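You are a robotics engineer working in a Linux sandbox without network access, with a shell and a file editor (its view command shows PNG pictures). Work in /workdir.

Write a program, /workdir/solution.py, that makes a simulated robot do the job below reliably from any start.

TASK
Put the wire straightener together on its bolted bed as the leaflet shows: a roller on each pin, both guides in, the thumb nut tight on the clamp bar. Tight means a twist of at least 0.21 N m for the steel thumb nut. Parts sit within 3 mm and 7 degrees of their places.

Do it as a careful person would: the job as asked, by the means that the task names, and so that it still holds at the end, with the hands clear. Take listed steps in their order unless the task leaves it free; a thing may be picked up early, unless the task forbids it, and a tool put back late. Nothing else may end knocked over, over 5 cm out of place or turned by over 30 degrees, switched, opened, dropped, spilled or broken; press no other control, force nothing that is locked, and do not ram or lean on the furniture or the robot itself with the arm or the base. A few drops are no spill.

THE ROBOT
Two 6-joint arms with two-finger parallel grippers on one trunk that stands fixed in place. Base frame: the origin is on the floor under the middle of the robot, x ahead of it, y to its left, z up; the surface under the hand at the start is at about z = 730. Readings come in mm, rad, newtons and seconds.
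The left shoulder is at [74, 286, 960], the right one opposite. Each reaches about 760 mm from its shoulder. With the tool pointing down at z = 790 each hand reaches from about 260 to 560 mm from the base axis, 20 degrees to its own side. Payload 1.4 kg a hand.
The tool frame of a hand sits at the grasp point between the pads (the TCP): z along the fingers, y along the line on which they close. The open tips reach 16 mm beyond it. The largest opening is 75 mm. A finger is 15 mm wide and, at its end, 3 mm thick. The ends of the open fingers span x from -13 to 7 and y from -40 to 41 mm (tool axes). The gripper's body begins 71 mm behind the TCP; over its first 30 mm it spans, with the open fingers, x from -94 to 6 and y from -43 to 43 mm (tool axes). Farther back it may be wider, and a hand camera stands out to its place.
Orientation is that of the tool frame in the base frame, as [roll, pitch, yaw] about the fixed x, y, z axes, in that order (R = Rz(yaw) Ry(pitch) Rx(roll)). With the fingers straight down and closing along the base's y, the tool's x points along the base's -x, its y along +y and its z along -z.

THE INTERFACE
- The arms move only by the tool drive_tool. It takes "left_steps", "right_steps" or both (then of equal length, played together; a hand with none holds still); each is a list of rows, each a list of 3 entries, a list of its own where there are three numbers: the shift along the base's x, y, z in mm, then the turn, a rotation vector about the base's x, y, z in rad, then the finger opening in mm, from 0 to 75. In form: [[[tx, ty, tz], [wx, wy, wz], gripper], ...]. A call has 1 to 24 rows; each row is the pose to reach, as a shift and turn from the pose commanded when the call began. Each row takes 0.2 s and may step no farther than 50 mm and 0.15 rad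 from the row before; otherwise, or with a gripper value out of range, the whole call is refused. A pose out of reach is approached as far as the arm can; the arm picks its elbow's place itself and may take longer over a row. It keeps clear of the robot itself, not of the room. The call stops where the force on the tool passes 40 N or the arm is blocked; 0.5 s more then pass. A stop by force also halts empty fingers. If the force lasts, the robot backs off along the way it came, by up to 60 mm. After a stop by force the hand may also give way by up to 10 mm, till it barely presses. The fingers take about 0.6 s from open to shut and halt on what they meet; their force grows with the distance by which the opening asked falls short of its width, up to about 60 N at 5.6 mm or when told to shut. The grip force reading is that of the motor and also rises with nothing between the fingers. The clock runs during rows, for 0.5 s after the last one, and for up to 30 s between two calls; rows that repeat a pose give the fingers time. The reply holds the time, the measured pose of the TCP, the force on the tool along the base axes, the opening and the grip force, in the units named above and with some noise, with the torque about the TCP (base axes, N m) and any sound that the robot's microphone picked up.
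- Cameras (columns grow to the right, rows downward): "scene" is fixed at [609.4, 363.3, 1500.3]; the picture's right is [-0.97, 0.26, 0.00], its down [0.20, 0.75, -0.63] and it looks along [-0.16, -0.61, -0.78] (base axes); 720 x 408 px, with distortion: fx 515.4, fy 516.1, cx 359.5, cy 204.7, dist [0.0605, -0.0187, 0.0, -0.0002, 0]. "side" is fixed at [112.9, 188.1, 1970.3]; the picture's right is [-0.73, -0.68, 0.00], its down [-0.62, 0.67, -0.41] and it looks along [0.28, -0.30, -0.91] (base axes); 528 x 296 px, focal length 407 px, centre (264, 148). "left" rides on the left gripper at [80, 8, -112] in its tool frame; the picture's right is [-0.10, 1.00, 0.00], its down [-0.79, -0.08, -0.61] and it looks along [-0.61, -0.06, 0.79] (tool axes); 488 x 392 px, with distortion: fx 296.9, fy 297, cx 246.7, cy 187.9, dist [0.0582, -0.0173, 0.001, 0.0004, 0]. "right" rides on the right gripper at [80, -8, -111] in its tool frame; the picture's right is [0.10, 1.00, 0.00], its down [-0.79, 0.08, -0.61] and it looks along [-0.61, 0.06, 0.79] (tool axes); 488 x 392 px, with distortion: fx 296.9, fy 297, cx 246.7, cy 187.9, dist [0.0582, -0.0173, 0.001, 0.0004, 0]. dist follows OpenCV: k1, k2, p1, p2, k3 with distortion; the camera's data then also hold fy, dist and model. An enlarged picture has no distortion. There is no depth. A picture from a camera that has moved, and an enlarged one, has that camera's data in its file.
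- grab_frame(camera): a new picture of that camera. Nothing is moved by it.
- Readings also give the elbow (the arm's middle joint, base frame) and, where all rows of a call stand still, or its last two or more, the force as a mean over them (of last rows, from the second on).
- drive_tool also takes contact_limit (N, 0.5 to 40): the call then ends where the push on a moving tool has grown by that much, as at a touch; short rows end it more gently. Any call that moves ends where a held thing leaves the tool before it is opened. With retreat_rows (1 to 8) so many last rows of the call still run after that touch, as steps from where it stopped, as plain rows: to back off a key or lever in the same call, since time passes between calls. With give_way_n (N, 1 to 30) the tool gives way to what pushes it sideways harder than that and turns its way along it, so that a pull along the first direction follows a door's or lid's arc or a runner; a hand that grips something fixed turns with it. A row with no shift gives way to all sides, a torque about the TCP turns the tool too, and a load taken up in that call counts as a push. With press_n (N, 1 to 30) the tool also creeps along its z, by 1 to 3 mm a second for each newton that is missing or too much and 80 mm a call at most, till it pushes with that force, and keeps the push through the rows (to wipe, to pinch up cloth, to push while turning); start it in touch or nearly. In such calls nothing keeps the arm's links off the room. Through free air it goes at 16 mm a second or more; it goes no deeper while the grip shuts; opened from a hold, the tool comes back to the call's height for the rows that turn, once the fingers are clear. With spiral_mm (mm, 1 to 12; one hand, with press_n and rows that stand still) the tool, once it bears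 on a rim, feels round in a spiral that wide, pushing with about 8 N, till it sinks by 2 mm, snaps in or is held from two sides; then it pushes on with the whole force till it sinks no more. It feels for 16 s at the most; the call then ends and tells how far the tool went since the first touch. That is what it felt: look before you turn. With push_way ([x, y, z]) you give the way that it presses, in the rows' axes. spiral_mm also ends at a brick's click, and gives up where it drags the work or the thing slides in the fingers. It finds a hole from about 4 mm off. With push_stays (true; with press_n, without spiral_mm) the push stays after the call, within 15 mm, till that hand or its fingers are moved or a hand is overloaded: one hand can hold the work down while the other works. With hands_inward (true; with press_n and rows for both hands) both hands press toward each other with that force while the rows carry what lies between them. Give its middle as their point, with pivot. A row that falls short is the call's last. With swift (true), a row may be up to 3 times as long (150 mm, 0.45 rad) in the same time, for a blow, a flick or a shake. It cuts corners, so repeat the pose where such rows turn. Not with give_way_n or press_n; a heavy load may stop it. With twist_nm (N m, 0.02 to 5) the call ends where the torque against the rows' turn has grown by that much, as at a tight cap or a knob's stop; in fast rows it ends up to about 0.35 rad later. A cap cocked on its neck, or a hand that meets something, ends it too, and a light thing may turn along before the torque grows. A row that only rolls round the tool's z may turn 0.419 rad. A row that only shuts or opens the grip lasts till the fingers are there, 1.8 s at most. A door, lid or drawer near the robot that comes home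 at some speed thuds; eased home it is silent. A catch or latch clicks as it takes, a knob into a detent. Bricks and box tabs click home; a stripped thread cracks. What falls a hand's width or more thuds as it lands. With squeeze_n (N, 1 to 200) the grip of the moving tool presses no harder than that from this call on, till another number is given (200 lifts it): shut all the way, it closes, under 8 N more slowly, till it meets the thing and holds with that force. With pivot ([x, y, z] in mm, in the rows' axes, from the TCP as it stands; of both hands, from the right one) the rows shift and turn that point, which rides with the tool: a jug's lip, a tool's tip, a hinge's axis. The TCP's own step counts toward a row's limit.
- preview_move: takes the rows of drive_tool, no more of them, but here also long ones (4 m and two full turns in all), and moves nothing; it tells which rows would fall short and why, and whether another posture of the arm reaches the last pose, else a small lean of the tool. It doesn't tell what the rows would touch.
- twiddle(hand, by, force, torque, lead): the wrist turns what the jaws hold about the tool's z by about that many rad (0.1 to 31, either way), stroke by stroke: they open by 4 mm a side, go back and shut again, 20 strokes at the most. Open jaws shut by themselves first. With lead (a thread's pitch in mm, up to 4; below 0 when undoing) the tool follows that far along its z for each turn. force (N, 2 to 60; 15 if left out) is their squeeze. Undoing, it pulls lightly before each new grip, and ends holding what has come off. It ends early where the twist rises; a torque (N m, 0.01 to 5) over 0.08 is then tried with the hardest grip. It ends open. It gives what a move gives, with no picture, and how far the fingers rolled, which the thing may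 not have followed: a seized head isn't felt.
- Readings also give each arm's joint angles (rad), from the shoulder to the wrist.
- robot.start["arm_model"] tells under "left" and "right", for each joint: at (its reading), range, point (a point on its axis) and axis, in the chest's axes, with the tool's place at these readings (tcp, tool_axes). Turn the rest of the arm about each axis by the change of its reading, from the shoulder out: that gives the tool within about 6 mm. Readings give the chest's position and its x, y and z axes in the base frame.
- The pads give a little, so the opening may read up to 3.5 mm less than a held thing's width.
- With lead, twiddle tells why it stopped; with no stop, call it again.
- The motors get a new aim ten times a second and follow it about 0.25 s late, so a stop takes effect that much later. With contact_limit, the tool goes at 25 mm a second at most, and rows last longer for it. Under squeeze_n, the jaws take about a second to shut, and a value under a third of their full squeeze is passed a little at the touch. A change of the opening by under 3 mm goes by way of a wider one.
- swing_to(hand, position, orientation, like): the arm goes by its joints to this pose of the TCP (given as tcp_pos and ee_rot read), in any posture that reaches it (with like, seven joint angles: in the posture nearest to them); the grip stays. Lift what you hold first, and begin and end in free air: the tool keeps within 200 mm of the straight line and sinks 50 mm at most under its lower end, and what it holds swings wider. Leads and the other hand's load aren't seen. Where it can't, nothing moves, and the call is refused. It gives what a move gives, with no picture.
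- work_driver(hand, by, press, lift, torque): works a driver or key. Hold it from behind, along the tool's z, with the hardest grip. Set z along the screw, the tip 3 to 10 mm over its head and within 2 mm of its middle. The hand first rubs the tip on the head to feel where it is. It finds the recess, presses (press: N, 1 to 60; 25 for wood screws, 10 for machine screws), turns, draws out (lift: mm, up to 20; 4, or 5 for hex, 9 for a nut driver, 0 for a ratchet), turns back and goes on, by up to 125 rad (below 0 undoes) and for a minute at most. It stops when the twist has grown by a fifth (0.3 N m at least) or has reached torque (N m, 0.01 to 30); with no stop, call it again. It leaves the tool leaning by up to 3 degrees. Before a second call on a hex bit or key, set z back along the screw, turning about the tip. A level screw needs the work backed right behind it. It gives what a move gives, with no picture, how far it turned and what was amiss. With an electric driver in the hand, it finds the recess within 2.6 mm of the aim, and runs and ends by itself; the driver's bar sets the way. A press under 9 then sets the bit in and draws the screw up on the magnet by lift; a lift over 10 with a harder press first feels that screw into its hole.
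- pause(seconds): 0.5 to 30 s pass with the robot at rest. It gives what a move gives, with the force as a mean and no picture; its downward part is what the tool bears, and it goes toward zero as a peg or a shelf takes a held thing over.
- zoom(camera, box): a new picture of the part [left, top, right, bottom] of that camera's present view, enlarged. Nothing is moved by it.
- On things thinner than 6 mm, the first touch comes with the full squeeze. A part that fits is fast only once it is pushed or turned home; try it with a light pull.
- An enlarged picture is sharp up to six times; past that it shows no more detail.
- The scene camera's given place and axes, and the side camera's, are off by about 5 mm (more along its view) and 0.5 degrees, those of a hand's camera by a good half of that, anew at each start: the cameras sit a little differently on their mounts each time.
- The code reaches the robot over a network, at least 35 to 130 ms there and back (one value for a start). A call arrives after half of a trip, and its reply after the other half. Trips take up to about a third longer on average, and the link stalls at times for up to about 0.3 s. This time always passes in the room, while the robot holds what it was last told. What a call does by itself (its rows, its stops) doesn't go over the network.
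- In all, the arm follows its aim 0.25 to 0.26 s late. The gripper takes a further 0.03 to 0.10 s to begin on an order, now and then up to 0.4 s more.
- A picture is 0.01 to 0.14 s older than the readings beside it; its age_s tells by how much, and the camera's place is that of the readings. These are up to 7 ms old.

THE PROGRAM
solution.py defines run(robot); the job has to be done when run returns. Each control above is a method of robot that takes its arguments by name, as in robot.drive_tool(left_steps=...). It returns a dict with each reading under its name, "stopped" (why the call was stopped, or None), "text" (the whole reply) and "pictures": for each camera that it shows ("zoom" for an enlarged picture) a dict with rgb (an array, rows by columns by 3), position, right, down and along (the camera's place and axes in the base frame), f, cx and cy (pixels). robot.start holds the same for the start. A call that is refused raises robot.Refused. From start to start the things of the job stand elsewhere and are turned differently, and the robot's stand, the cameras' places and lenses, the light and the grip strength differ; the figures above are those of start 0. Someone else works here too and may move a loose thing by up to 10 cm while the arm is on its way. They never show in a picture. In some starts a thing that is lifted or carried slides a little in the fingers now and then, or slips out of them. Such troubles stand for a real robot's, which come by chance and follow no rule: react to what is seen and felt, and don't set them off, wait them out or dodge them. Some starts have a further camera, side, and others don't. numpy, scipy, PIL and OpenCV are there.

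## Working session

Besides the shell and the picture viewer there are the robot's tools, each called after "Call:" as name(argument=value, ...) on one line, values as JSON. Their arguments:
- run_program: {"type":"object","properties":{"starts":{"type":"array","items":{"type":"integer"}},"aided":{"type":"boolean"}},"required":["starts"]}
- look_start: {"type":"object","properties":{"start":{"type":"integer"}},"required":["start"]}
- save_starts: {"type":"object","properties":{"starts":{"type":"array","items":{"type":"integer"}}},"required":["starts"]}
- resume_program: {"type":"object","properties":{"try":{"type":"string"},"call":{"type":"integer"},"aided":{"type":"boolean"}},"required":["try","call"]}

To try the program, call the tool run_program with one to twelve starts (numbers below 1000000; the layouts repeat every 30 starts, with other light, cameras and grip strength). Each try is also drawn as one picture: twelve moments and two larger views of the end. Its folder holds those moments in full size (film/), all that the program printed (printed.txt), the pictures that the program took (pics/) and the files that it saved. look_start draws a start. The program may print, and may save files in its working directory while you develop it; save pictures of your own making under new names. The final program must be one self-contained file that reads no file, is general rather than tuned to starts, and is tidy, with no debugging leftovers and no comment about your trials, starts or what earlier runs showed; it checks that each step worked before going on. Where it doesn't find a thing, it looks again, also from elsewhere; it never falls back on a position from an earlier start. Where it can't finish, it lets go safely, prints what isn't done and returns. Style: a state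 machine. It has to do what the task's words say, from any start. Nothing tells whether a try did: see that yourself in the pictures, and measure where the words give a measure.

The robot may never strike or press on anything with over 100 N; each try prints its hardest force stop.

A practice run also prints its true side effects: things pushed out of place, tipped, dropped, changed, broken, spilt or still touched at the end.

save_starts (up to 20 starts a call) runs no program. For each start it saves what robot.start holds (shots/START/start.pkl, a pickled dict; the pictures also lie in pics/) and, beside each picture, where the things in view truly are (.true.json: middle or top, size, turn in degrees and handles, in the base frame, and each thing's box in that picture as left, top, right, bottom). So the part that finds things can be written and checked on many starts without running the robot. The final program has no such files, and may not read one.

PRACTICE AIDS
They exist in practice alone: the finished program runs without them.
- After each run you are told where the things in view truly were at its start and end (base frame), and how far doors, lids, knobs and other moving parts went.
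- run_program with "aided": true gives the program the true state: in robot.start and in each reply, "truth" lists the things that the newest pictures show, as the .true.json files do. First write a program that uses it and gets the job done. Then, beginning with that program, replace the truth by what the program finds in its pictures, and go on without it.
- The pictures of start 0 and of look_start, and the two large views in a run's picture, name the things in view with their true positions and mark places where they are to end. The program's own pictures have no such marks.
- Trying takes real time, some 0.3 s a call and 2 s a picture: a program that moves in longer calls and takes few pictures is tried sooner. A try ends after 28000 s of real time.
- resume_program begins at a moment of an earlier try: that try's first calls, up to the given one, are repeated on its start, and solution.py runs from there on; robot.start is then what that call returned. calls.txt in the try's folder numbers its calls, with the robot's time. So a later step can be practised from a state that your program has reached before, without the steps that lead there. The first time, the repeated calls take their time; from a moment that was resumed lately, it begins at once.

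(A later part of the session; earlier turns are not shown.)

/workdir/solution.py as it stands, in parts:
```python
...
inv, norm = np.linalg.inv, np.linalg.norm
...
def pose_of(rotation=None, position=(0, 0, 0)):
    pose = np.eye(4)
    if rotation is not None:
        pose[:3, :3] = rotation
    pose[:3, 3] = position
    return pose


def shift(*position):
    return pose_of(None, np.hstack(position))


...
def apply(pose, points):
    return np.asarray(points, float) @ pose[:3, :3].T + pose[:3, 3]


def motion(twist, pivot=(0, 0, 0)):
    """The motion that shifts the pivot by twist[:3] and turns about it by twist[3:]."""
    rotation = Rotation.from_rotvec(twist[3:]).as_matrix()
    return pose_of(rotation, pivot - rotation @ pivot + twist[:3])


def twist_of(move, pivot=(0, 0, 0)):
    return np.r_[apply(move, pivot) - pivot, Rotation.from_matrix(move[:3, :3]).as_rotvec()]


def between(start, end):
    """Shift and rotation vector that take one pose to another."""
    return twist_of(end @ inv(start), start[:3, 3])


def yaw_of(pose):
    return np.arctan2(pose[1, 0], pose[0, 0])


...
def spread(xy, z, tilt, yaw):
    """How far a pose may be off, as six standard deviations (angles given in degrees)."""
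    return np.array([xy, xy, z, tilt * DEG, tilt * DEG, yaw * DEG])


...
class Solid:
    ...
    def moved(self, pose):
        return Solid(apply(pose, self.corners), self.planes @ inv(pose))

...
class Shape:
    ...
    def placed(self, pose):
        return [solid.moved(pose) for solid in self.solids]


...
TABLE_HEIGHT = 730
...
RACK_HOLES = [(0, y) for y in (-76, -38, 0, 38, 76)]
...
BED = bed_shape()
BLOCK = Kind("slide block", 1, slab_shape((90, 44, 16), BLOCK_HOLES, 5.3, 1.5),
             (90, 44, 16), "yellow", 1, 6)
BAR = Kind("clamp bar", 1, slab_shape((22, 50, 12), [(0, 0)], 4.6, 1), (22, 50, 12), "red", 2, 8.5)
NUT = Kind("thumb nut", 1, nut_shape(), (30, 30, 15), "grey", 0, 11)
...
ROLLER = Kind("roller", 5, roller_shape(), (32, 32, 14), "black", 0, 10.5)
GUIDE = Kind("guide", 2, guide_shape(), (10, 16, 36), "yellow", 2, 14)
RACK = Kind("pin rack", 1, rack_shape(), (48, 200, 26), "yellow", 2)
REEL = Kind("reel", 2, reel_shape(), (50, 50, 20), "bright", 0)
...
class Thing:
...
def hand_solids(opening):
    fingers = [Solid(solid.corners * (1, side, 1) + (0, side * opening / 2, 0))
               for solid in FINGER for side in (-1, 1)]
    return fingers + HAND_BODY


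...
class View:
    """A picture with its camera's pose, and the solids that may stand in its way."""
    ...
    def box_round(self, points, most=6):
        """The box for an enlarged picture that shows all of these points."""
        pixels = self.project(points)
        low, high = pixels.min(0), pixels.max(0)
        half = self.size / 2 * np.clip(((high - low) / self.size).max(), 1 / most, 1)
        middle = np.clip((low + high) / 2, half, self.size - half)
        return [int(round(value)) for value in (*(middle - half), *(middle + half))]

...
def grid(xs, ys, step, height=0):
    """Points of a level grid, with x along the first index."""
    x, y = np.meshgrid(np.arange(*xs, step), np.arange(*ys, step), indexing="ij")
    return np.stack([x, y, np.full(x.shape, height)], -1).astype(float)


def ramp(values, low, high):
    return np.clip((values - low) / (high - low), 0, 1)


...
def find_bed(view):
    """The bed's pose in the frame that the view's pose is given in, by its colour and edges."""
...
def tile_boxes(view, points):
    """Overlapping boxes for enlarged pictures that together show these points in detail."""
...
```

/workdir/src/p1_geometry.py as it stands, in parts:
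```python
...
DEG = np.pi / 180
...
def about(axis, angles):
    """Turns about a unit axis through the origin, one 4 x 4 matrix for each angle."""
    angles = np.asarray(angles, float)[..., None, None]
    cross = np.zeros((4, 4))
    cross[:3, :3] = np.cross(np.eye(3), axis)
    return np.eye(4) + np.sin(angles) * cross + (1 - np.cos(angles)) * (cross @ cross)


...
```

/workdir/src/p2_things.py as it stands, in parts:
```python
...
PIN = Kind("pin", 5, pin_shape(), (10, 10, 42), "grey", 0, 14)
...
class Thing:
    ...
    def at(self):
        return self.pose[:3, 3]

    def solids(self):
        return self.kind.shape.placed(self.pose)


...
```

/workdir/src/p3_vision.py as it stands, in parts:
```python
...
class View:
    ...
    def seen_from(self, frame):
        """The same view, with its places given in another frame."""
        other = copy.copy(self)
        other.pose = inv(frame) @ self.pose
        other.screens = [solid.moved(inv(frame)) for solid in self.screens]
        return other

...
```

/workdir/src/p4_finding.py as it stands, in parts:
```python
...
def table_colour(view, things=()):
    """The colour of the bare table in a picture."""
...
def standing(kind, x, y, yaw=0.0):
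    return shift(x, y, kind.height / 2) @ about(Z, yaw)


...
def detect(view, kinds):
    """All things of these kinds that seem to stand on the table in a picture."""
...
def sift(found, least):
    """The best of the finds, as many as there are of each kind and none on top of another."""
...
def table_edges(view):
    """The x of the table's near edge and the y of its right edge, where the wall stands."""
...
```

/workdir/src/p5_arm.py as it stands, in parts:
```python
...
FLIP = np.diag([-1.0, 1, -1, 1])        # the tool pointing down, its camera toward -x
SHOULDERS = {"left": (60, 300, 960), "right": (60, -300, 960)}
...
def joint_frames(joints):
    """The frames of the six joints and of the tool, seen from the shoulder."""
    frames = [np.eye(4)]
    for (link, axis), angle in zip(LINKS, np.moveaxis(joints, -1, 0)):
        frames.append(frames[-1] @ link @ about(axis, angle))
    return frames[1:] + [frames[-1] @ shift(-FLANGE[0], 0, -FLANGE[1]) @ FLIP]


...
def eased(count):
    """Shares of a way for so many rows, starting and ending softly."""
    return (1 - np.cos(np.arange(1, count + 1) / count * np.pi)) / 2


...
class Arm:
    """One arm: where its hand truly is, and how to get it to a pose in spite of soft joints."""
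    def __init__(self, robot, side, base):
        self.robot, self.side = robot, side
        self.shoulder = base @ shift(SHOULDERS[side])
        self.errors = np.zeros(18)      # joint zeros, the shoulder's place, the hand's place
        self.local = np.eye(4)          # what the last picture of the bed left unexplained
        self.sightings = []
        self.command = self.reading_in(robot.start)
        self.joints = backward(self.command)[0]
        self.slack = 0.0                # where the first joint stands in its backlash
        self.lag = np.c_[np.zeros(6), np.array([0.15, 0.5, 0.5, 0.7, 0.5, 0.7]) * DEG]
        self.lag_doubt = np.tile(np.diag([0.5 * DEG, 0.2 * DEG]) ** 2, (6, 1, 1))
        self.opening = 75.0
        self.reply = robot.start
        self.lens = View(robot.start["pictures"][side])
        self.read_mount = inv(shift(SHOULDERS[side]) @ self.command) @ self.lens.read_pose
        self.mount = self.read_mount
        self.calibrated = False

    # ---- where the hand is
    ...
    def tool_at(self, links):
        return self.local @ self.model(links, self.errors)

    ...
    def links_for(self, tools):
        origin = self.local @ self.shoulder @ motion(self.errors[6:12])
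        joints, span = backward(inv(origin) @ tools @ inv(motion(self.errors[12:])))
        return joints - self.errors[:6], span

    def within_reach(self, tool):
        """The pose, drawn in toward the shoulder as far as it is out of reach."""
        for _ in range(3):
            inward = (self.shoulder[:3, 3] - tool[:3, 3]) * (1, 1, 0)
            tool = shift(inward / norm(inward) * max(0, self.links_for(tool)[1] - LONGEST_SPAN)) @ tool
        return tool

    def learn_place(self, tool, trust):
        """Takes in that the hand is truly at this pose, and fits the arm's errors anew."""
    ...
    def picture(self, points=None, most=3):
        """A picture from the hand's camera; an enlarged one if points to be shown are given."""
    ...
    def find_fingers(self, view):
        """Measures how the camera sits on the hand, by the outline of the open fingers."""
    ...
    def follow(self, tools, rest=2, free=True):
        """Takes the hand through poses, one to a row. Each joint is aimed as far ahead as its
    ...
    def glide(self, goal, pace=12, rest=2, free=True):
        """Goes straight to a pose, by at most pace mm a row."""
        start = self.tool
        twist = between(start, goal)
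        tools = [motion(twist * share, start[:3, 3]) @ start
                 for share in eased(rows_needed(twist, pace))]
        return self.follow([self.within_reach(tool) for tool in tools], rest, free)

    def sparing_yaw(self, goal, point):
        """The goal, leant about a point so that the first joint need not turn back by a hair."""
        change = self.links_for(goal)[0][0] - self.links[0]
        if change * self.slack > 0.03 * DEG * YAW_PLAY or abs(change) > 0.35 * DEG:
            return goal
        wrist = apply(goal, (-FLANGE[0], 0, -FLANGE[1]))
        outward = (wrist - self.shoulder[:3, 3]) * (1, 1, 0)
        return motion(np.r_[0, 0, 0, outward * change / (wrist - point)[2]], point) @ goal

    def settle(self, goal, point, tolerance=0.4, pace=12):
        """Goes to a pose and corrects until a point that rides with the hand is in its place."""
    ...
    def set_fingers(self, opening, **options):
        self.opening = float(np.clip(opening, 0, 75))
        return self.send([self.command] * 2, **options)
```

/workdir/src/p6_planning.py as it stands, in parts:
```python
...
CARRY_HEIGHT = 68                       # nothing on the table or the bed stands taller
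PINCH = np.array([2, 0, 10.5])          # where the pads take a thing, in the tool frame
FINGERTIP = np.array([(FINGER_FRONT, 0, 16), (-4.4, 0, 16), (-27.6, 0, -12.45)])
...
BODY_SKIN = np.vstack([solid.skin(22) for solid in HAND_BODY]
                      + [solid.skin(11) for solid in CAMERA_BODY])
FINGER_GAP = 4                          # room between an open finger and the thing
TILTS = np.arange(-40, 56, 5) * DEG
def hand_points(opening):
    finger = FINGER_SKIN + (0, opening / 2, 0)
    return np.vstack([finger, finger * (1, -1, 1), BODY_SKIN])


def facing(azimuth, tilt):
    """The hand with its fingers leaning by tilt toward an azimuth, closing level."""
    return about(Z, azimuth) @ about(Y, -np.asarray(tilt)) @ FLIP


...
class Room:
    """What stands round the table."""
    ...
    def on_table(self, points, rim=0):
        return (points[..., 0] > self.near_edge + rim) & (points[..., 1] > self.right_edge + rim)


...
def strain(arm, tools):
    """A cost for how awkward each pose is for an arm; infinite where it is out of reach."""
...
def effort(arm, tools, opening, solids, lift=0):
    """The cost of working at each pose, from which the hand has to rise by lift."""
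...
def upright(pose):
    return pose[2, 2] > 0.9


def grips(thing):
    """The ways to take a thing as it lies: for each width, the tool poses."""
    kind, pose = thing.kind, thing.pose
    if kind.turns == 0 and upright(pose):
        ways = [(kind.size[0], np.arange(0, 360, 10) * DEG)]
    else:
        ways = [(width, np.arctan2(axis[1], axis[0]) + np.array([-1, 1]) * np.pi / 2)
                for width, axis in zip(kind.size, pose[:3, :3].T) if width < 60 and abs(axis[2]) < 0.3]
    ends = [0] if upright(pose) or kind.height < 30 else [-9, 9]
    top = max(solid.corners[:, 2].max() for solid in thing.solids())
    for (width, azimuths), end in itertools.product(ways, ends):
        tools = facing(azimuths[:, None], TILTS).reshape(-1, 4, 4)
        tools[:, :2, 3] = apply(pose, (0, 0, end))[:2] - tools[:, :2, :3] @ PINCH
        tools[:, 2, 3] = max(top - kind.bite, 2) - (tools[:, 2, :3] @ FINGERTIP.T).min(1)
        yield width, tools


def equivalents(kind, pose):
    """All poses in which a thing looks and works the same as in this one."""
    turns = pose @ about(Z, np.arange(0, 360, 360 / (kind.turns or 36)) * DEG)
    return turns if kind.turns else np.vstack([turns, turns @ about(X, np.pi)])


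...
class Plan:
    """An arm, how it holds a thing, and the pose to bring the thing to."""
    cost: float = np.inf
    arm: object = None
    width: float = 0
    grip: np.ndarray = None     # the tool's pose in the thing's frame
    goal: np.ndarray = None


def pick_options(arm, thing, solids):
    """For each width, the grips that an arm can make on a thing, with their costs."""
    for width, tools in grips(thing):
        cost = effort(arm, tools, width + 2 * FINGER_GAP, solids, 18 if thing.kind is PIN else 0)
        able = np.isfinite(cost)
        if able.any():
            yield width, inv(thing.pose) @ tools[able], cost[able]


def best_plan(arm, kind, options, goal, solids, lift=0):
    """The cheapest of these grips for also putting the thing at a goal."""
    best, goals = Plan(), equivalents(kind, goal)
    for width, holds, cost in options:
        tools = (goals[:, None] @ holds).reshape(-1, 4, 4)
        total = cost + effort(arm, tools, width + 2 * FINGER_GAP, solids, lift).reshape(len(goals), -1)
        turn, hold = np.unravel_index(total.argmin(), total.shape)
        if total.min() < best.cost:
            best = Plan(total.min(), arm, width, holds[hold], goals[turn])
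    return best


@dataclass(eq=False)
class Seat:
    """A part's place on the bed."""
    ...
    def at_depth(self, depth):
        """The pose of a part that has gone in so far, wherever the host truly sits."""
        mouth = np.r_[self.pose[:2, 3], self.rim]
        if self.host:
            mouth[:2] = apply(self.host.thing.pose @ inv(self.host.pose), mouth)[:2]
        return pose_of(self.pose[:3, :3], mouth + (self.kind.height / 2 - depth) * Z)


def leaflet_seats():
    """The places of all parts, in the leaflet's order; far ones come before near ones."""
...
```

```bash
cd /workdir/src; python3 - <<'E'
p=open('p6_planning.py').read()
p=p.replace('''FINGER_GAP = 4                          # room between an open finger and the thing''','''PICK_ROOM, RELEASE_ROOM = 8, 6          # how much wider than a thing the fingers open round it''')
i=p.index('def grips(thing)');j=p.index('def equivalents')
p=p[:i]+'''def grips(thing):
    """The ways to take a thing as it lies: a width, tool poses, and a cost for each pose."""
    kind, pose = thing.kind, thing.pose
    corners = np.vstack([solid.corners for solid in thing.solids()])
    if kind.turns == 0 and upright(pose):
        ways = [(kind.size[0], np.arange(0, 360, 10) * DEG)]
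    else:
        ways = [(width, np.arctan2(axis[1], axis[0]) + np.array([-1, 1]) * np.pi / 2)
                for width, axis in zip(kind.size, pose[:3, :3].T) if width < 60 and abs(axis[2]) < 0.3]
    for width, azimuths in ways:
        length = np.ptp(corners @ about(Z, azimuths[0])[:3, 0])
        offsets = [0, -8, 8, -16, 16] if length > 34 else [0]
        azimuth, tilt, offset = np.array(list(itertools.product(azimuths, TILTS, offsets))).T
        tools = facing(azimuth, tilt)
        ahead = about(Z, azimuth)[:, :2, 0] * offset[:, None]
        tools[:, :2, 3] = thing.at[:2] + ahead - tools[:, :2, :3] @ PINCH
        tips = max(corners[:, 2].max() - kind.bite, 2)
        tools[:, 2, 3] = tips - (tools[:, 2, :3] @ FINGERTIP.T).min(1)
        yield width, tools, (offset / 16) ** 2


'''+p[j:]
p=p.replace('''    for width, tools in grips(thing):
        cost = effort(arm, tools, width + 2 * FINGER_GAP, solids, 18 if thing.kind is PIN else 0)''','''    for width, tools, cost in grips(thing):
        cost = cost + effort(arm, tools, width + PICK_ROOM, solids, 18 if thing.kind is PIN else 0)''')
p=p.replace("width + 2 * FINGER_GAP, solids, lift)","width + RELEASE_ROOM, solids, lift)")
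open('p6_planning.py','w').write(p)
E
cd /tmp; (python3 t8.py 0,1,2,3,4,5,6,7,8,9 > o1.txt 2>&1 &  python3 t8.py 10,11,12,13,14,15,16,17,18,19 > o2.txt 2>&1; wait); cat o1.txt o2.txt
```

```text
0 blo:l30/4 bar:r30/2 nut:r25/1 pin:r25/1 gui:r10/1 gui:l30/2
1 blo:l20/3 bar:r30/2 nut:r20/0 pin:r15/0 gui:r10/0 gui:l10/0
2 blo:r25/4 bar:r40/5 nut:r25/1 pin:r20/0 gui:r10/0 gui:l35/3
3 blo:l30/5 bar:l35/2 nut:r25/1 pin:r20/0 gui:r10/1 gui:r35/2
4 blo:l40/6 bar:r25/1 nut:r25/0 pin:r20/0 gui:r10/1 gui:l15/0
5 blo:l45/8 bar:r50/6 nut:r35/2 pin:r30/1 gui:r10/2 gui:l30/3
6 [BLO stage 69,266] bar:r40/4 nut:r35/2 pin:r30/1 gui:r20/0 [GUI NOPICK 121,42]
7 [BLO stage 85,175] bar:r40/3 nut:r35/2 pin:r30/1 gui:r20/1 gui:r45/3
8 [BLO stage -16,226] bar:r20/3 nut:r25/0 pin:r20/0 gui:r10/0 gui:l15/0
9 blo:l10/5 bar:l50/7 nut:l10/0 pin:l10/0 gui:l10/1 gui:l35/3
10 [BLO stage 16,176] bar:r-20/7 nut:r20/0 pin:r15/0 gui:r10/0 gui:r45/5
11 blo:l20/3 bar:r35/5 nut:r20/0 pin:r15/0 gui:r10/0 gui:r25/2
12 blo:l35/6 [BAR stage -151,-385] nut:r30/1 pin:r25/1 gui:r10/1 gui:l20/1
13 blo:r40/7 bar:r40/3 nut:r35/2 pin:r30/1 gui:r15/1 [GUI stage 103,-161]
14 [BLO stage -92,199] bar:r40/3 nut:r35/2 pin:r30/1 gui:r55/8 [GUI NOPICK -26,-414]
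15 [BLO stage 7,226] bar:l45/4 nut:r35/1 pin:r30/1 gui:r25/1 gui:l20/1
16 [BLO stage -40,191] bar:r35/3 nut:r30/1 pin:r25/1 gui:r15/0 [GUI NOPICK 119,104]
17 blo:r15/4 bar:r20/1 nut:r20/0 pin:r15/0 gui:r10/0 gui:l20/1
18 [BLO stage -130,112] [BAR stage -109,-395] nut:r35/2 pin:r30/1 gui:r15/1 gui:l35/2
19 [BLO stage -184,161] bar:r20/1 nut:r-20/5 pin:r15/0 gui:r10/0 gui:l10/1
```

```bash
cd /workdir/src; python3 - <<'E'
p=open('p5_arm.py').read()
p=p.replace('''        self.opening = 75.0
        self.reply = robot.start
''','''        self.opening = 75.0
        self.load = np.empty((0, 3))    # the corners of what it holds, in the tool frame
        self.parked = False
        self.reply = robot.start
''')
p=p.replace('''        self.calibrated = False
''','')
p=p.replace('''    def sparing_yaw(self, goal, point):''','''    def clear(self, tool, room, extra=0):
        """The pose, moved up and away till the hand and its load are clear of everything."""
        points = apply(tool, np.vstack([hand_points(self.opening), self.load]))
        up = max(0, CARRY_HEIGHT + extra - points[:, 2].min())
        aside = max(0, room.wall_y + 6 + extra - points[:, 1].min())
        ahead = max(0, 6 + extra - room.stand.distance(points + up * Z).min())
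        return self.within_reach(shift(room.base[:3, 0] * ahead + (0, aside, up)) @ tool)

    def travel(self, goal, room, extra=0):
        """Swings over everything on the table to the nearest clear pose to a goal."""
        self.local, self.parked = np.eye(4), False
        ends = np.array([self.clear(self.tool, room), self.clear(goal, room, extra)])
        way = np.linspace(*self.links_for(ends)[0], 14)[1:-1]
        bulge = 14 * min(1, norm(between(*ends)[:3]) / 150)
        way = [self.clear(self.tool_at(links), room, extra + bulge * min(i + 1, 12 - i, 3) / 3)
               for i, links in enumerate(way)]
        path = [self.tool, ends[0], *way, ends[1]]
        twists = [between(*pair) for pair in zip(path, path[1:])]
        rows = np.cumsum([0] + [max(norm(t[:3]) / 42, norm(t[3:]) / 0.135, 1e-6) for t in twists])
        places = np.interp(eased(int(1.57 * rows[-1]) + 2) * rows[-1], rows, np.arange(len(path)))
        legs = np.minimum(places.astype(int), len(twists) - 1)
        return self.follow([motion(twists[leg] * (place - leg), path[leg][:3, 3]) @ path[leg]
                            for leg, place in zip(legs, places)])

    def sparing_yaw(self, goal, point):''')
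open('p5_arm.py','w').write(p)

p=open('p6_planning.py').read()
p=p.replace('''    goal: np.ndarray = None

''','''    goal: np.ndarray = None
    thing: Thing = None
    seat: object = None

''')
i=p.index('def best_plan');j=p.index('@dataclass(eq=False)\nclass Seat')
p=p[:i]+'''def best_plan(arm, thing, seat, options, solids):
    """The cheapest of these grips for also putting the thing in a seat."""
    best, goals = Plan(), equivalents(thing.kind, seat.at_depth(seat.depth))
    for width, holds, cost in options:
        tools = (goals[:, None] @ holds).reshape(-1, 4, 4)
        placing = effort(arm, tools, width + RELEASE_ROOM, solids, seat.depth + 4)
        total = cost + placing.reshape(len(goals), -1)
        turn, hold = np.unravel_index(total.argmin(), total.shape)
        if total.min() < best.cost:
            best = Plan(total.min(), arm, width, holds[hold], goals[turn], thing, seat)
    return best


def stopovers(arms, thing, seat, solids, room):
    """Free places on the table, best first, from which a part could be taken to its seat."""
    kind = thing.kind
    spots = grid((-230, 100), (-300, 271), 30).reshape(-1, 3)
    free = np.min([solid.distance(spots + 4 * Z) for solid in solids], 0) - norm(kind.size[:2]) / 2
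    able = (free > 10) & room.on_table(spots, 70)
    poses = np.array([standing(kind, x, y, yaw * DEG) for x, y, _ in spots[able]
                      for yaw in range(0, 360, 15)])
    total = np.repeat(3 * np.exp(-free[able] / 20), 24)
    for end in (thing, Thing(kind, seat.at_depth(seat.depth))):
        costs = np.full(len(poses), np.inf)
        for arm in arms:
            for _, holds, cost in pick_options(arm, end, solids):
                for i in np.argsort(cost)[:8]:
                    costs = np.minimum(costs, cost[i] + strain(arm, poses @ holds[i]))
        turns = kind.turns or 24
        total += np.repeat(costs.reshape(-1, turns, 24 // turns).min(1), turns, 0).ravel()
    return [Seat(kind, poses[i], 0, 0) for i in np.argsort(total)[:12] if np.isfinite(total[i])]


'''+p[j:]
open('p6_planning.py','w').write(p)
E
cat > p7_job.py <<'E'


# ---------------------------------------------------------------------------- the job

CALIBRATION_VIEWS = [(0, 30, 0, 200), (35, 25, 0, 150), (-35, 25, 0, 150), (0, 12, 18, 130),
                     (0, 48, -15, 150)]     # azimuth, tilt, side tilt (degrees) and distance


class State(enum.Enum):
    SURVEY = enum.auto()
    CHOOSE = enum.auto()
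    APPROACH = enum.auto()
    GRASP = enum.auto()
    CARRY = enum.auto()
    INSERT = enum.auto()
    RELEASE = enum.auto()
    TIGHTEN = enum.auto()
    FINISH = enum.auto()
    DONE = enum.auto()


class Job:
    """The state machine. Each state is a method of the same name that gives the next state."""

    def __init__(self, robot):
        self.robot = robot
        self.seats = leaflet_seats()
        self.loose = []                 # the things that stand on the table or in the rack
        self.plan = Plan()
        self.hold = np.eye(4)           # the held thing's pose in the tool frame
        self.setbacks = 0
        self.scene = View(robot.start["pictures"]["scene"])
        bed = find_bed(self.scene).pose
        self.scene.pose = inv(bed) @ self.scene.read_pose
        box = self.scene.box_round(BED.solids[0].corners * 1.2)
        close = View(robot.zoom(camera="scene", box=box)["pictures"]["zoom"])
        bed = fit(close, BED, bed, spread(10, 8, 0.5, 3)).pose
        self.scene_fix = inv(bed)
        self.scene.pose = self.scene_fix @ self.scene.read_pose
        self.scene.table = table_colour(self.scene)
        base = inv(shift(bed[:2, 3], TABLE_HEIGHT) @ about(Z, yaw_of(bed)))
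        self.room = Room(*table_edges(self.scene), base)
        self.arms = [Arm(robot, side, base) for side in SHOULDERS]
        for arm in self.arms:
            arm.find_fingers(arm.lens)

    def work(self):
        state = State.SURVEY
        while state is not State.DONE:
            state = getattr(self, state.name.lower())()

    # ---- what is where

    @property
    def fitted(self):
        return [seat.thing for seat in self.seats if seat.thing]

    def solids(self, without=None):
        return [solid for thing in self.loose + self.fitted if thing is not without
                for solid in thing.solids()]

    def obstacles(self, without):
        return BED.solids + self.room.solids + self.solids(without)

    def scene_view(self, box=None):
        if box is None:
            view = View(self.robot.grab_frame(camera="scene")["pictures"]["scene"])
        else:
            view = View(self.robot.zoom(camera="scene", box=box)["pictures"]["zoom"])
        view.pose = self.scene_fix @ view.read_pose
        view.table = table_colour(view, self.loose + self.fitted)
        return view

    def hand_view(self, arm, points=None):
        view = arm.picture(points)
        view.screens = [solid.moved(arm.tool) for solid in hand_solids(arm.gap)[:-2]]
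        view.table = table_colour(view, self.loose + self.fitted)
        return view

    def screened(self, view, without=None, bed=True):
        """The view, with all known things but one standing in its way."""
        view = copy.copy(view)
        view.screens = view.screens + self.solids(without) + (BED.solids if bed else [])
        return view

    def sight_bed(self, arm, wide=False):
        """Looks at the bed and corrects the arm's place by it. Gives the view, if it showed."""
        view = self.screened(self.hand_view(arm), bed=False)
        if len(arm.load):
            view.screens += self.plan.thing.kind.shape.placed(arm.tool @ self.hold)
        for search in (False, True)[wide:]:
            found = find_camera(view, spread(15, 15, 4, 4) if search else spread(3, 3, 1, 1), search)
            if found.support > 0.5:
                arm.learn_place(view.pose @ inv(arm.mount), min(1, 0.5 / found.doubt[:3].max()))
                view.screens = [solid.moved(arm.tool) for solid in hand_solids(arm.gap)[:-2]]
                return view
        return None

    def sight_thing(self, arm, thing, radius):
        """Looks for a thing near its known place and corrects that. Tells whether it showed."""
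        corners = np.vstack([solid.corners for solid in thing.solids()])
        points = np.vstack([corners + way * (radius + 6) for way in (X, -X, Y, -Y)])
        view = self.screened(self.hand_view(arm, points), thing)
        turns = np.arange(-90, 90, 6) if thing.kind is GUIDE else np.arange(-8, 9, 4)
        turns = turns if thing.kind.turns and radius > 6 else [0]
        poses = [motion(np.r_[0, 0, 0, Z * turn * DEG], thing.at) @ thing.pose for turn in turns]
        seen = locate(view, thing.kind, poses, radius, spread(4, 2, 0.5, 8))
        if seen.score > 0.5:
            thing.pose = seen.pose
        return seen.score > 0.5

    def sight_hold(self, arm, doubt):
        """Measures how the held thing sits in the fingers. Tells whether it showed."""
        kind = self.plan.thing.kind
        corners = np.vstack([solid.corners for solid in kind.shape.solids])
        view = self.hand_view(arm, apply(arm.tool @ self.hold, corners * 1.15 + 3 * np.sign(corners)))
        view = view.seen_from(arm.tool)
        scale = view.scale(self.hold[:3, 3])
        widths = (*np.geomspace(max(2, scale * doubt[0] * 0.7), 1.4, 4), 1, 0.7)
        found = fit(view, kind.shape, self.hold, doubt, widths, pivot=PINCH)
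        if found.support > 0.5:
            self.hold = found.pose
            arm.load = apply(self.hold, corners)
        return found.support > 0.5

    # ---- the arms

    def park(self, arm):
        """Takes an arm to where it is out of the other's way and hides the least of the table."""
        def shade(tool):
            joints = [frame[:3, 3] for frame in joint_frames(arm.links_for(tool)[0])]
            points = apply(arm.shoulder, np.linspace(joints[:-1], joints[1:], 6).reshape(-1, 3))
            points = np.vstack([points, apply(tool, BODY_SKIN[::8])])
            eye = self.scene.eye
            shadow = eye + (points - eye) * eye[2] / (eye[2] - points[:, 2:])
            beyond = (abs(shadow[:, :2] - (-50, -75)) - (250, 350)).max(1)
            return ramp(beyond, 90, -30).sum()

        outward = 1 if arm.side == "left" else -1
        places = [arm.shoulder @ about(Z, outward * azimuth * DEG) @ shift(215, 0, 60) @ FLIP
                  for azimuth in range(-10, 51, 10)]
        places = [tool for i, tool in enumerate(places) if i == 0 or tool[1, 3] > self.room.wall_y + 120]
        if not arm.parked:
            arm.opening = 75.0
            arm.parked = arm.travel(min(places[len(places) > 1:], key=shade), self.room)

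    def take_turn(self, arm):
        """Clears the other arm away, and calibrates this one if it has not worked yet."""
        for other in self.arms:
            if other is not arm:
                self.park(other)
        if len(arm.sightings) < 3:
            toward = np.arctan2(*-arm.shoulder[1::-1, 3])
            for azimuth, tilt, side, distance in CALIBRATION_VIEWS:
                turn = about(Z, toward) @ about(X, side * DEG) @ facing(azimuth * DEG, tilt * DEG)
                arm.travel(turn @ shift(30, 0, -distance), self.room, 40)
                self.sight_bed(arm, wide=True)

    def holding(self, arm):
        return -5 < arm.gap - self.plan.width < 2

    def setback(self, what, state):
        print("Setback:", what)
        self.setbacks += 1
        return state if self.setbacks < 4 else State.FINISH

    # ---- the states

    def survey(self):
        """Finds all loose things with the scene camera."""
        for arm in self.arms:
            self.park(arm)
        self.loose = []
        self.scene = self.scene_view()
        found = detect(self.scene, [RACK, BLOCK, REEL])
        for box in tile_boxes(self.scene, grid((-310, 230), (-450, 330), 20).reshape(-1, 3)):
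            found += detect(self.scene_view(box), [BAR, NUT, ROLLER, GUIDE])
        found = [thing for thing in found if self.room.on_table(thing.at)]
        self.loose = [thing for thing in sift(self.fitted + found, 0.45) if thing not in self.fitted]
        for rack in [thing for thing in self.loose if thing.kind is RACK]:
            corners = apply(rack.pose, RACK.shape.solids[0].corners * (1.5, 1.2, 1))
            view = self.scene_view(self.scene.box_round(np.vstack([corners, corners + 50 * Z])))
            rack.pose = fit(view, RACK.shape, rack.pose, spread(3, 0.7, 0.2, 3)).pose
            view.screens = rack.solids()
            for hole in RACK_HOLES:
                found = fit(view, PIN.shape, rack.pose @ shift(hole, 20), spread(1.5, 0.7, 0.5, 1))
                if found.support > 0.45:
                    self.loose.append(Thing(PIN, found.pose, found.support))
        return State.CHOOSE

    def plans_for(self, thing, seat, arms):
        solids = self.obstacles(thing)
        return [best_plan(arm, thing, seat, pick_options(arm, thing, solids), solids) for arm in arms]

    def choose(self):
        """Picks the next seat, a part for it, an arm and a grip; or a stopover on the table."""
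        seat = next((seat for seat in self.seats if not seat.thing), None)
        if seat is None:
            return State.FINISH
        things = [thing for thing in self.loose if thing.kind is seat.kind]
        plans = [plan for thing in things for plan in self.plans_for(thing, seat, self.arms)]
        if not any(plan.arm for plan in plans):
            plans = [plan for thing in things
                     for stop in stopovers(self.arms, thing, seat, self.obstacles(thing), self.room)
                     for plan in self.plans_for(thing, stop, self.arms)]
        if not any(plan.arm for plan in plans):
            return self.setback(f"no {seat.kind.name} is in sight and in reach", State.SURVEY)
        self.plan = min(plans, key=lambda plan: plan.cost + 0.7 * (plan.arm is not self.plan.arm))
        return State.APPROACH

    def approach(self):
        """Brings the hand over the part and finds the part with the hand's camera."""
        arm, thing = self.plan.arm, self.plan.thing
        self.take_turn(arm)
        arm.opening = self.plan.width + PICK_ROOM
        arm.travel(thing.pose @ self.plan.grip, self.room)
        before = thing.pose
        if not self.sight_thing(arm, thing, 14):
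            return self.setback(f"the {thing.kind.name} is not where it was", State.SURVEY)
        change = between(before, thing.pose)
        if norm(change[:2]) > 8 or norm(change[3:]) > 12 * DEG:
            return State.CHOOSE
        return State.GRASP

    def grasp(self):
        """Looks again from just above the part, takes it and lifts it."""
        arm, thing, grip = self.plan.arm, self.plan.thing, self.plan.grip
        above = shift(0, 0, thing.kind.bite + 6)
        arm.glide(above @ thing.pose @ grip, 20)
        if not self.sight_thing(arm, thing, 5):
            arm.glide(arm.clear(arm.tool, self.room), 20)
            return self.setback(f"the {thing.kind.name} has moved", State.SURVEY)
        tool = thing.pose @ grip
        arm.settle(shift(0, 0, thing.kind.bite + 2) @ tool, apply(tool, PINCH), 1)
        arm.settle(tool, apply(tool, PINCH), 0.8, 8)
        self.hold = inv(arm.tool) @ thing.pose
        self.hold = shift(0, -self.hold[1, 3], 0) @ self.hold
        arm.set_fingers(0, squeeze_n=60)
        if not self.holding(arm):
            arm.set_fingers(self.plan.width + PICK_ROOM)
            arm.glide(arm.clear(arm.tool, self.room), 20)
            return self.setback(f"the fingers missed the {thing.kind.name}", State.SURVEY)
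        self.loose.remove(thing)
        arm.load = apply(self.hold, np.vstack([solid.corners for solid in thing.kind.shape.solids]))
        if thing.kind is PIN:
            arm.glide(shift(0, 0, 18) @ tool, 5, 0, False)
        arm.glide(arm.clear(tool, self.room), 20, 0)
        return State.CARRY

    def lost(self):
        arm = self.plan.arm
        arm.load = np.empty((0, 3))
        arm.set_fingers(self.plan.width + PICK_ROOM)
        arm.glide(arm.clear(arm.tool, self.room), 20)
        return self.setback(f"the {self.plan.thing.kind.name} slipped out", State.SURVEY)

    def goal_tool(self, depth):
        """The tool's pose that has the held part so deep in its seat."""
        seat = self.plan.seat
        return pose_of(self.plan.goal[:3, :3], seat.at_depth(depth)[:3, 3]) @ inv(self.hold)

    def carry(self):
        """Takes the part over its seat and measures how it sits in the fingers."""
        arm = self.plan.arm
        arm.travel(self.goal_tool(0), self.room)
        if not self.holding(arm):
            return self.lost()
        if self.plan.seat in self.seats:
            self.sight_bed(arm)
        self.sight_hold(arm, np.r_[2, 0.5, 2, np.array([1, 4, 3]) * DEG])
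        return State.INSERT

    def insert(self):
        """Lines the part up just above its seat and lowers it in."""
        arm, seat = self.plan.arm, self.plan.seat
        kind = seat.kind
        if seat not in self.seats:
            arm.glide(self.goal_tool(-6), 20)
            arm.glide(self.goal_tool(1), 5, free=False)
            return State.RELEASE
        for attempt in range(5):
            arm.glide(self.goal_tool(-6), 15)
            view = self.sight_bed(arm)
            if not self.holding(arm):
                return self.lost()
            if view and seat.host:
                host = seat.host.thing
                view = self.screened(view, host)
                view.screens += kind.shape.placed(arm.tool @ self.hold)
                found = fit(view, host.kind.shape, host.pose, spread(0.7, 0.3, 1 if host.kind is PIN else 0.2, 1))
                if found.support > 0.5:
                    host.pose = found.pose
            mouth = seat.at_depth(kind.height / 2)[:3, 3]
            arm.settle(self.goal_tool(-2.5), mouth, 0.4, 6)
            first = min(seat.depth + 2, 6)
            arm.glide(self.goal_tool(first), 2.5, free=False)
            depth = seat.rim + kind.height / 2 - (arm.tool @ self.hold)[2, 3]
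            if kind is NUT:
                return State.TIGHTEN
            if depth > 3:
                arm.glide(self.goal_tool(seat.depth + 1), 5, free=False)
                return State.RELEASE
        return State.FINISH

    def release(self):
        """Lets go, draws the hand back and checks that the part sits in its place."""
        arm, seat, thing = self.plan.arm, self.plan.seat, self.plan.thing
        arm.set_fingers(self.plan.width + RELEASE_ROOM)
        arm.load = np.empty((0, 3))
        start = arm.tool
        arm.glide(shift(0, 0, thing.kind.bite + 4) @ start, 8, 0)
        arm.glide(arm.clear(start, self.room), 20)
        if seat not in self.seats:
            thing.pose = pose_of(self.plan.goal[:3, :3], seat.pose[:3, 3])
            self.loose.append(thing)
            return State.CHOOSE
        thing.pose = seat.pose
        seat.thing = thing
        view = self.sight_bed(arm)
        if view:
            view = self.screened(view, thing)
            found = fit(view, thing.kind.shape, seat.pose, spread(1.5, 2, 2, 2))
            off = between(seat.pose, found.pose)
            thing.score = found.support
            if found.support > 0.5 and norm(off[:3]) < 2.5 and norm(off[3:]) < 5 * DEG:
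                thing.pose = found.pose
                return State.CHOOSE
        return self.setback(f"the {thing.kind.name} does not sit right", State.CHOOSE)

    def tighten(self):
        """Runs the nut down the stud, stroke by stroke."""
        return State.RELEASE

    def finish(self):
        for arm in self.arms:
            self.park(arm)
        return State.DONE


def run(robot):
    Job(robot).work()
E
cat > debug.py <<'E'


# ---- dev only
import os, pickle, time, traceback
np.set_printoptions(precision=1, suppress=True, linewidth=200)
_L = open('log.txt', 'w', buffering=1); _REC = []; _S = dict(n=0, t=0, truth=[], job=None, pic=None)
def log(*a): print(f"{_S['n']:4d} {_S['t']:6.1f}", *a, file=_L)
def _tw(t): return f"[{t[0]:.1f} {t[1]:.1f} {t[2]:.1f} | {t[3]/DEG:.1f} {t[4]/DEG:.1f} {t[5]/DEG:.1f}]"
def _pp(T): return f"({T[0,3]:.1f} {T[1,3]:.1f} {T[2,3]:.1f} yaw {yaw_of(T)/DEG:.0f} lean {np.arccos(min(1,abs(T[2,2])))/DEG:.1f})"
class _Robot:
    def __init__(s, r): s._r = r; s.start = r.start; s.Refused = r.Refused
    def __getattr__(s, name):
        def call(**k):
            r = getattr(s._r, name)(**k); _S['n'] += 1; _S['t'] = r.get('time_s', _S['t'])
            if r.get('truth'): _S['truth'] = r['truth']
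            if r.get('pictures'): _S['pic'] = _S['n'] + 1
            if r.get('stopped'): log('  STOPPED', r['stopped'])
            for l in r['text'].split('\n'):
                if any(w in l.lower() for w in ('reach', 'would meet', 'sound', 'heard', 'thud', 'click', 'crack', 'felt')): log('  TEXT', l[:300])
            _S['text'] = r['text']
            return r
        return call
def _slim(v):
    v = copy.copy(v); v.soft = None; v.rgb = None; return v.__dict__ | dict(screens=[(s.corners, s.planes) for s in v.screens])
def _name(shape): return next((k for k, v in globals().items() if getattr(v, 'shape', None) is shape), 'BED' if shape is BED else 'other')
_depth = [0]
def _wrapfit():
    global fit, locate, find_camera
    f0, l0, c0 = fit, locate, find_camera
    def fit(view, shape, guess, doubt, *a, **k):
        r = f0(view, shape, guess, doubt, *a, **k)
        if not _depth[0] and _S['job'] and _S['state'] != 'survey':
            log('  fit', _name(shape), f'pic {_S["pic"]} sup {r.support:.2f} shown {r.shown:.2f}', _tw(between(guess, r.pose)), 'sd', _tw(np.minimum(r.doubt, 99)))
            _REC.append(dict(pic=_S['pic'], view=_slim(view), shape=_name(shape), guess=guess, pose=r.pose, doubt=doubt, args=(a, k), support=r.support))
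        return r
    def locate(view, kind, poses, *a, **k):
        _depth[0] += 1; r = l0(view, kind, poses, *a, **k); _depth[0] -= 1
        if _S['state'] != 'survey':
            log('  locate', kind.name, f'pic {_S["pic"]} score {r.score:.2f}', _tw(between(poses[len(poses) // 2], r.pose)), _pp(r.pose))
            _REC.append(dict(pic=_S['pic'], view=_slim(view), shape=_name(kind.shape), guess=poses[len(poses) // 2], pose=r.pose, support=r.score))
        return r
    def find_camera(view, doubt, wide=False):
        before = view.pose; _depth[0] += 1; r = c0(view, doubt, wide); _depth[0] -= 1
        log('  camera', f'pic {_S["pic"]} wide {wide} sup {r.support:.2f} shown {r.shown:.2f}', _tw(twist_of(inv(r.pose), apply(before, (0, 0, 135)))), 'sd', _tw(np.minimum(r.doubt, 99)))
        _REC.append(dict(pic=_S['pic'], view=_slim(view), shape='BED', guess=np.eye(4), pose=np.eye(4), before=before, support=r.support))
        return r
_wrapfit()
def _wrapmove(name):
    f0 = getattr(Arm, name)
    def f(self, goal, *a, **k):
        r = f0(self, goal, *a, **k)
        if name == 'travel': goal = self.clear(goal, *a, **k)
        log('  ' + name, self.side[0], _pp(goal), 'miss', _tw(twist_of(self.tool @ inv(goal), apply(goal, PINCH))), 'F', np.array(self.reply[self.side + '_wrist_force']), 'gap', self.gap)
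        return r
    setattr(Arm, name, f)
for _n in ('travel', 'glide'): _wrapmove(_n)
def _wrapfingers():
    f0 = Arm.set_fingers
    def f(self, opening, **k):
        t = self.tool; r = f0(self, opening, **k)
        log('  fingers', opening, '->', self.gap, self.reply[self.side + '_grasp_force'], 'N, hand moved', _tw(between(t, self.tool))); return r
    Arm.set_fingers = f
_wrapfingers()
def _true(job, kinds=None):
    out = []
    for t in _S['truth']:
        if kinds is None or kinds.split()[-1] in t['name']:
            out.append(f"{t['name'].split()[-1]} {apply(job.room.base, t['centre'])} yaw {t['yaw'] + yaw_of(job.room.base) / DEG:.0f} tilt {t['tilt']}")
    return out
def _dump(job, name):
    robots = job.robot; job.robot = None
    for a in job.arms: a.robot = None
    try:
        state = copy.deepcopy(job.__dict__, {id(k): k.name for k in (BLOCK, BAR, NUT, PIN, ROLLER, GUIDE, RACK, REEL)})
    finally:
        job.robot = robots
        for a in job.arms: a.robot = robots
def run(robot):
    robot = _Robot(robot); _S['state'] = 'survey'; t0 = time.process_time()
    job = _S['job'] = Job(robot); log('room', job.room.near_edge, job.room.right_edge)
    if 'prepare' in globals(): prepare(job)
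    state = State.SURVEY
    try:
        while state is not State.DONE:
            _S['state'] = state.name.lower(); log(state.name, f'cpu {time.process_time() - t0:.0f}')
            new = getattr(job, state.name.lower())()
            if state is State.SURVEY: log('  loose', [f'{t.kind.name.split()[-1]} {t.at[0]:.0f},{t.at[1]:.0f} {t.score:.2f}' for t in job.loose])
            if state is State.CHOOSE and new is State.APPROACH:
                p = job.plan; log('  PLAN', p.thing.kind.name, p.arm.side, f'cost {p.cost:.1f} width {p.width} pick', _pp(p.thing.pose @ p.grip), 'place', _pp(p.goal @ p.grip), 'seat' if p.seat in job.seats else 'STOPOVER')
            if state in (State.APPROACH, State.INSERT, State.RELEASE) and _S['truth']:
                near = [t for t in _S['truth'] if job.plan.thing.kind.name.split()[-1] in t['name']]
                ref = (job.plan.arm.tool)[:3, 3]
                near = sorted(near, key=lambda t: norm(apply(job.room.base, t['centre'])[:2] - ref[:2]))[:1]
                for t in near: log('  truth', apply(job.room.base, t['centre']), 'yaw', round(t['yaw'] + yaw_of(job.room.base) / DEG), 'tilt', t['tilt'])
            state = new
    except Exception:
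        log(traceback.format_exc()); print(traceback.format_exc()[-600:])
    pickle.dump(_REC, open('rec.pkl', 'wb')); log('END', f'cpu {time.process_time() - t0:.0f}')
E
cat > /tmp/exp.py <<'E'
def prepare(job):
    s = job.seats
    job.seats = [s[0], s[1], s[3], s[5], s[8], s[13]]
E
cat p[0-9]*.py debug.py /tmp/exp.py > ../solution.py; cd /tmp; python3 -c "
import sys;sys.path.insert(0,'/workdir/src')
from lib import *"
```

```text
(no output)
```

Call:
run_program(starts=[0,1], aided=true)

```text
start 0: the program ran to its end; ended at 166 s after 108 calls; force stops 0; side effects: none; picture: runs/011_start0/film.png
truly, at the start (base frame, mm): slide block middle [392.0, -102.0, 738.0], turned -67.0 degrees; axle pin middle [362.0, -192.0, 763.0], turned -91.0 degrees; grooved roller middle [326.0, 96.0, 737.0], turned -173.0 degrees; axle pin middle [400.0, -193.0, 763.0], turned -91.0 degrees; grooved roller middle [299.0, -147.0, 737.0], turned 178.0 degrees; axle pin middle [438.0, -193.0, 763.0], turned -91.0 degrees; grooved roller middle [429.0, -295.0, 737.0], turned 151.0 degrees; axle pin middle [476.0, -194.0, 763.0], turned -91.0 degrees; grooved roller middle [316.0, -381.0, 737.0], turned -77.0 degrees; axle pin middle [514.0, -195.0, 763.0], turned -91.0 degrees; grooved roller middle [450.0, -358.0, 737.0], turned -98.0 degrees; wire guide middle [249.0, -284.0, 748.0], turned 70.0 degrees; wire guide middle [595.0, 54.0, 748.0], turned -50.0 degrees; clamp bar middle [593.0, -180.0, 736.0], turned -46.0 degrees; steel thumb nut middle [603.0, -267.0, 737.0], turned 159.0 degrees; pin rack middle [438.0, -193.0, 743.0], turned -91.0 degrees
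truly, at the end (base frame, mm): slide block middle [523.0, -21.0, 752.0], turned -90.0 degrees; axle pin middle [362.0, -192.0, 763.0], turned -91.0 degrees; grooved roller middle [326.0, 96.0, 737.0], turned -173.0 degrees; axle pin middle [400.0, -193.0, 763.0], turned -91.0 degrees; grooved roller middle [299.0, -147.0, 737.0], turned 178.0 degrees; axle pin middle [438.0, -193.0, 763.0], turned -91.0 degrees; grooved roller middle [429.0, -295.0, 737.0], turned 151.0 degrees; axle pin middle [476.0, -194.0, 763.0], turned -91.0 degrees; grooved roller middle [316.0, -381.0, 737.0], turned -77.0 degrees; axle pin middle [514.0, -195.0, 763.0], turned -91.0 degrees; grooved roller middle [450.0, -358.0, 737.0], turned -98.0 degrees; wire guide middle [249.0, -284.0, 748.0], turned 70.0 degrees; wire guide middle [595.0, 54.0, 748.0], turned -50.0 degrees; clamp bar middle [558.0, -20.0, 765.0], turned -90.0 degrees; steel thumb nut middle [603.0, -267.0, 737.0], turned 159.0 degrees; copper reel middle [390.0, 295.0, 740.0], turned -90.0 degrees
Setback: the slide block does not sit right
Setback: the clamp bar does not sit right
Setback: the pin has moved
Setback: the pin is not where it was

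start 1: the program ran to its end; ended at 302 s after 209 calls; force stops 0; side effects: none; picture: runs/011_start1/film.png
truly, at the start (base frame, mm): slide block middle [475.0, 188.0, 738.0], turned -25.0 degrees; axle pin middle [321.0, -178.0, 763.0], turned -94.0 degrees; grooved roller middle [332.0, -396.0, 737.0], turned -77.0 degrees; axle pin middle [359.0, -181.0, 763.0], turned -94.0 degrees; grooved roller middle [225.0, -59.0, 737.0], turned 154.0 degrees; axle pin middle [397.0, -184.0, 763.0], turned -94.0 degrees; grooved roller middle [580.0, -390.0, 737.0], turned 23.0 degrees; axle pin middle [434.0, -186.0, 763.0], turned -94.0 degrees; grooved roller middle [452.0, -342.0, 737.0], turned 112.0 degrees; axle pin middle [472.0, -189.0, 763.0], turned -94.0 degrees; grooved roller middle [354.0, -258.0, 737.0], turned 135.0 degrees; wire guide middle [545.0, -327.0, 748.0], turned 50.0 degrees; wire guide middle [351.0, 116.0, 748.0], turned -140.0 degrees; clamp bar middle [572.0, -20.0, 736.0], turned 113.0 degrees; steel thumb nut middle [556.0, -193.0, 737.0], turned 117.0 degrees; pin rack middle [397.0, -184.0, 743.0], turned -94.0 degrees
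truly, at the end (base frame, mm): slide block middle [472.0, -20.0, 748.0], turned -90.0 degrees; axle pin middle [321.0, -178.0, 763.0], turned -94.0 degrees; grooved roller middle [332.0, -396.0, 737.0], turned -77.0 degrees; axle pin middle [359.0, -181.0, 763.0], turned -94.0 degrees; grooved roller middle [225.0, -59.0, 737.0], turned 154.0 degrees; axle pin middle [397.0, -183.0, 763.0], turned -94.0 degrees; grooved roller middle [580.0, -390.0, 737.0], turned 23.0 degrees; axle pin middle [434.0, -20.0, 761.0], turned -79.0 degrees; grooved roller middle [463.0, 6.0, 763.0], turned 152.0 degrees; axle pin middle [463.0, 6.0, 761.0], turned -68.0 degrees; grooved roller middle [354.0, -258.0, 737.0], turned 135.0 degrees; wire guide middle [528.0, -311.0, 738.0], turned 50.0 degrees; wire guide middle [449.0, -119.0, 758.0], turned -90.0 degrees; clamp bar middle [509.0, -20.0, 762.0], turned 90.0 degrees; steel thumb nut middle [556.0, -193.0, 737.0], turned 117.0 degrees; brown reel box right front ear middle [275.0, 413.0, 731.0], turned to -0.0 degrees (shut 90.0, open 0.0)
truly, parts that move: brown reel box right front ear turns from 90 (shut) to 0 (open) degrees: -0 at the start, -0 to -0 on the way, -0 at the end
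Setback: no slide block is in sight and in reach
Setback: the pin does not sit right
Setback: the guide slipped out
```

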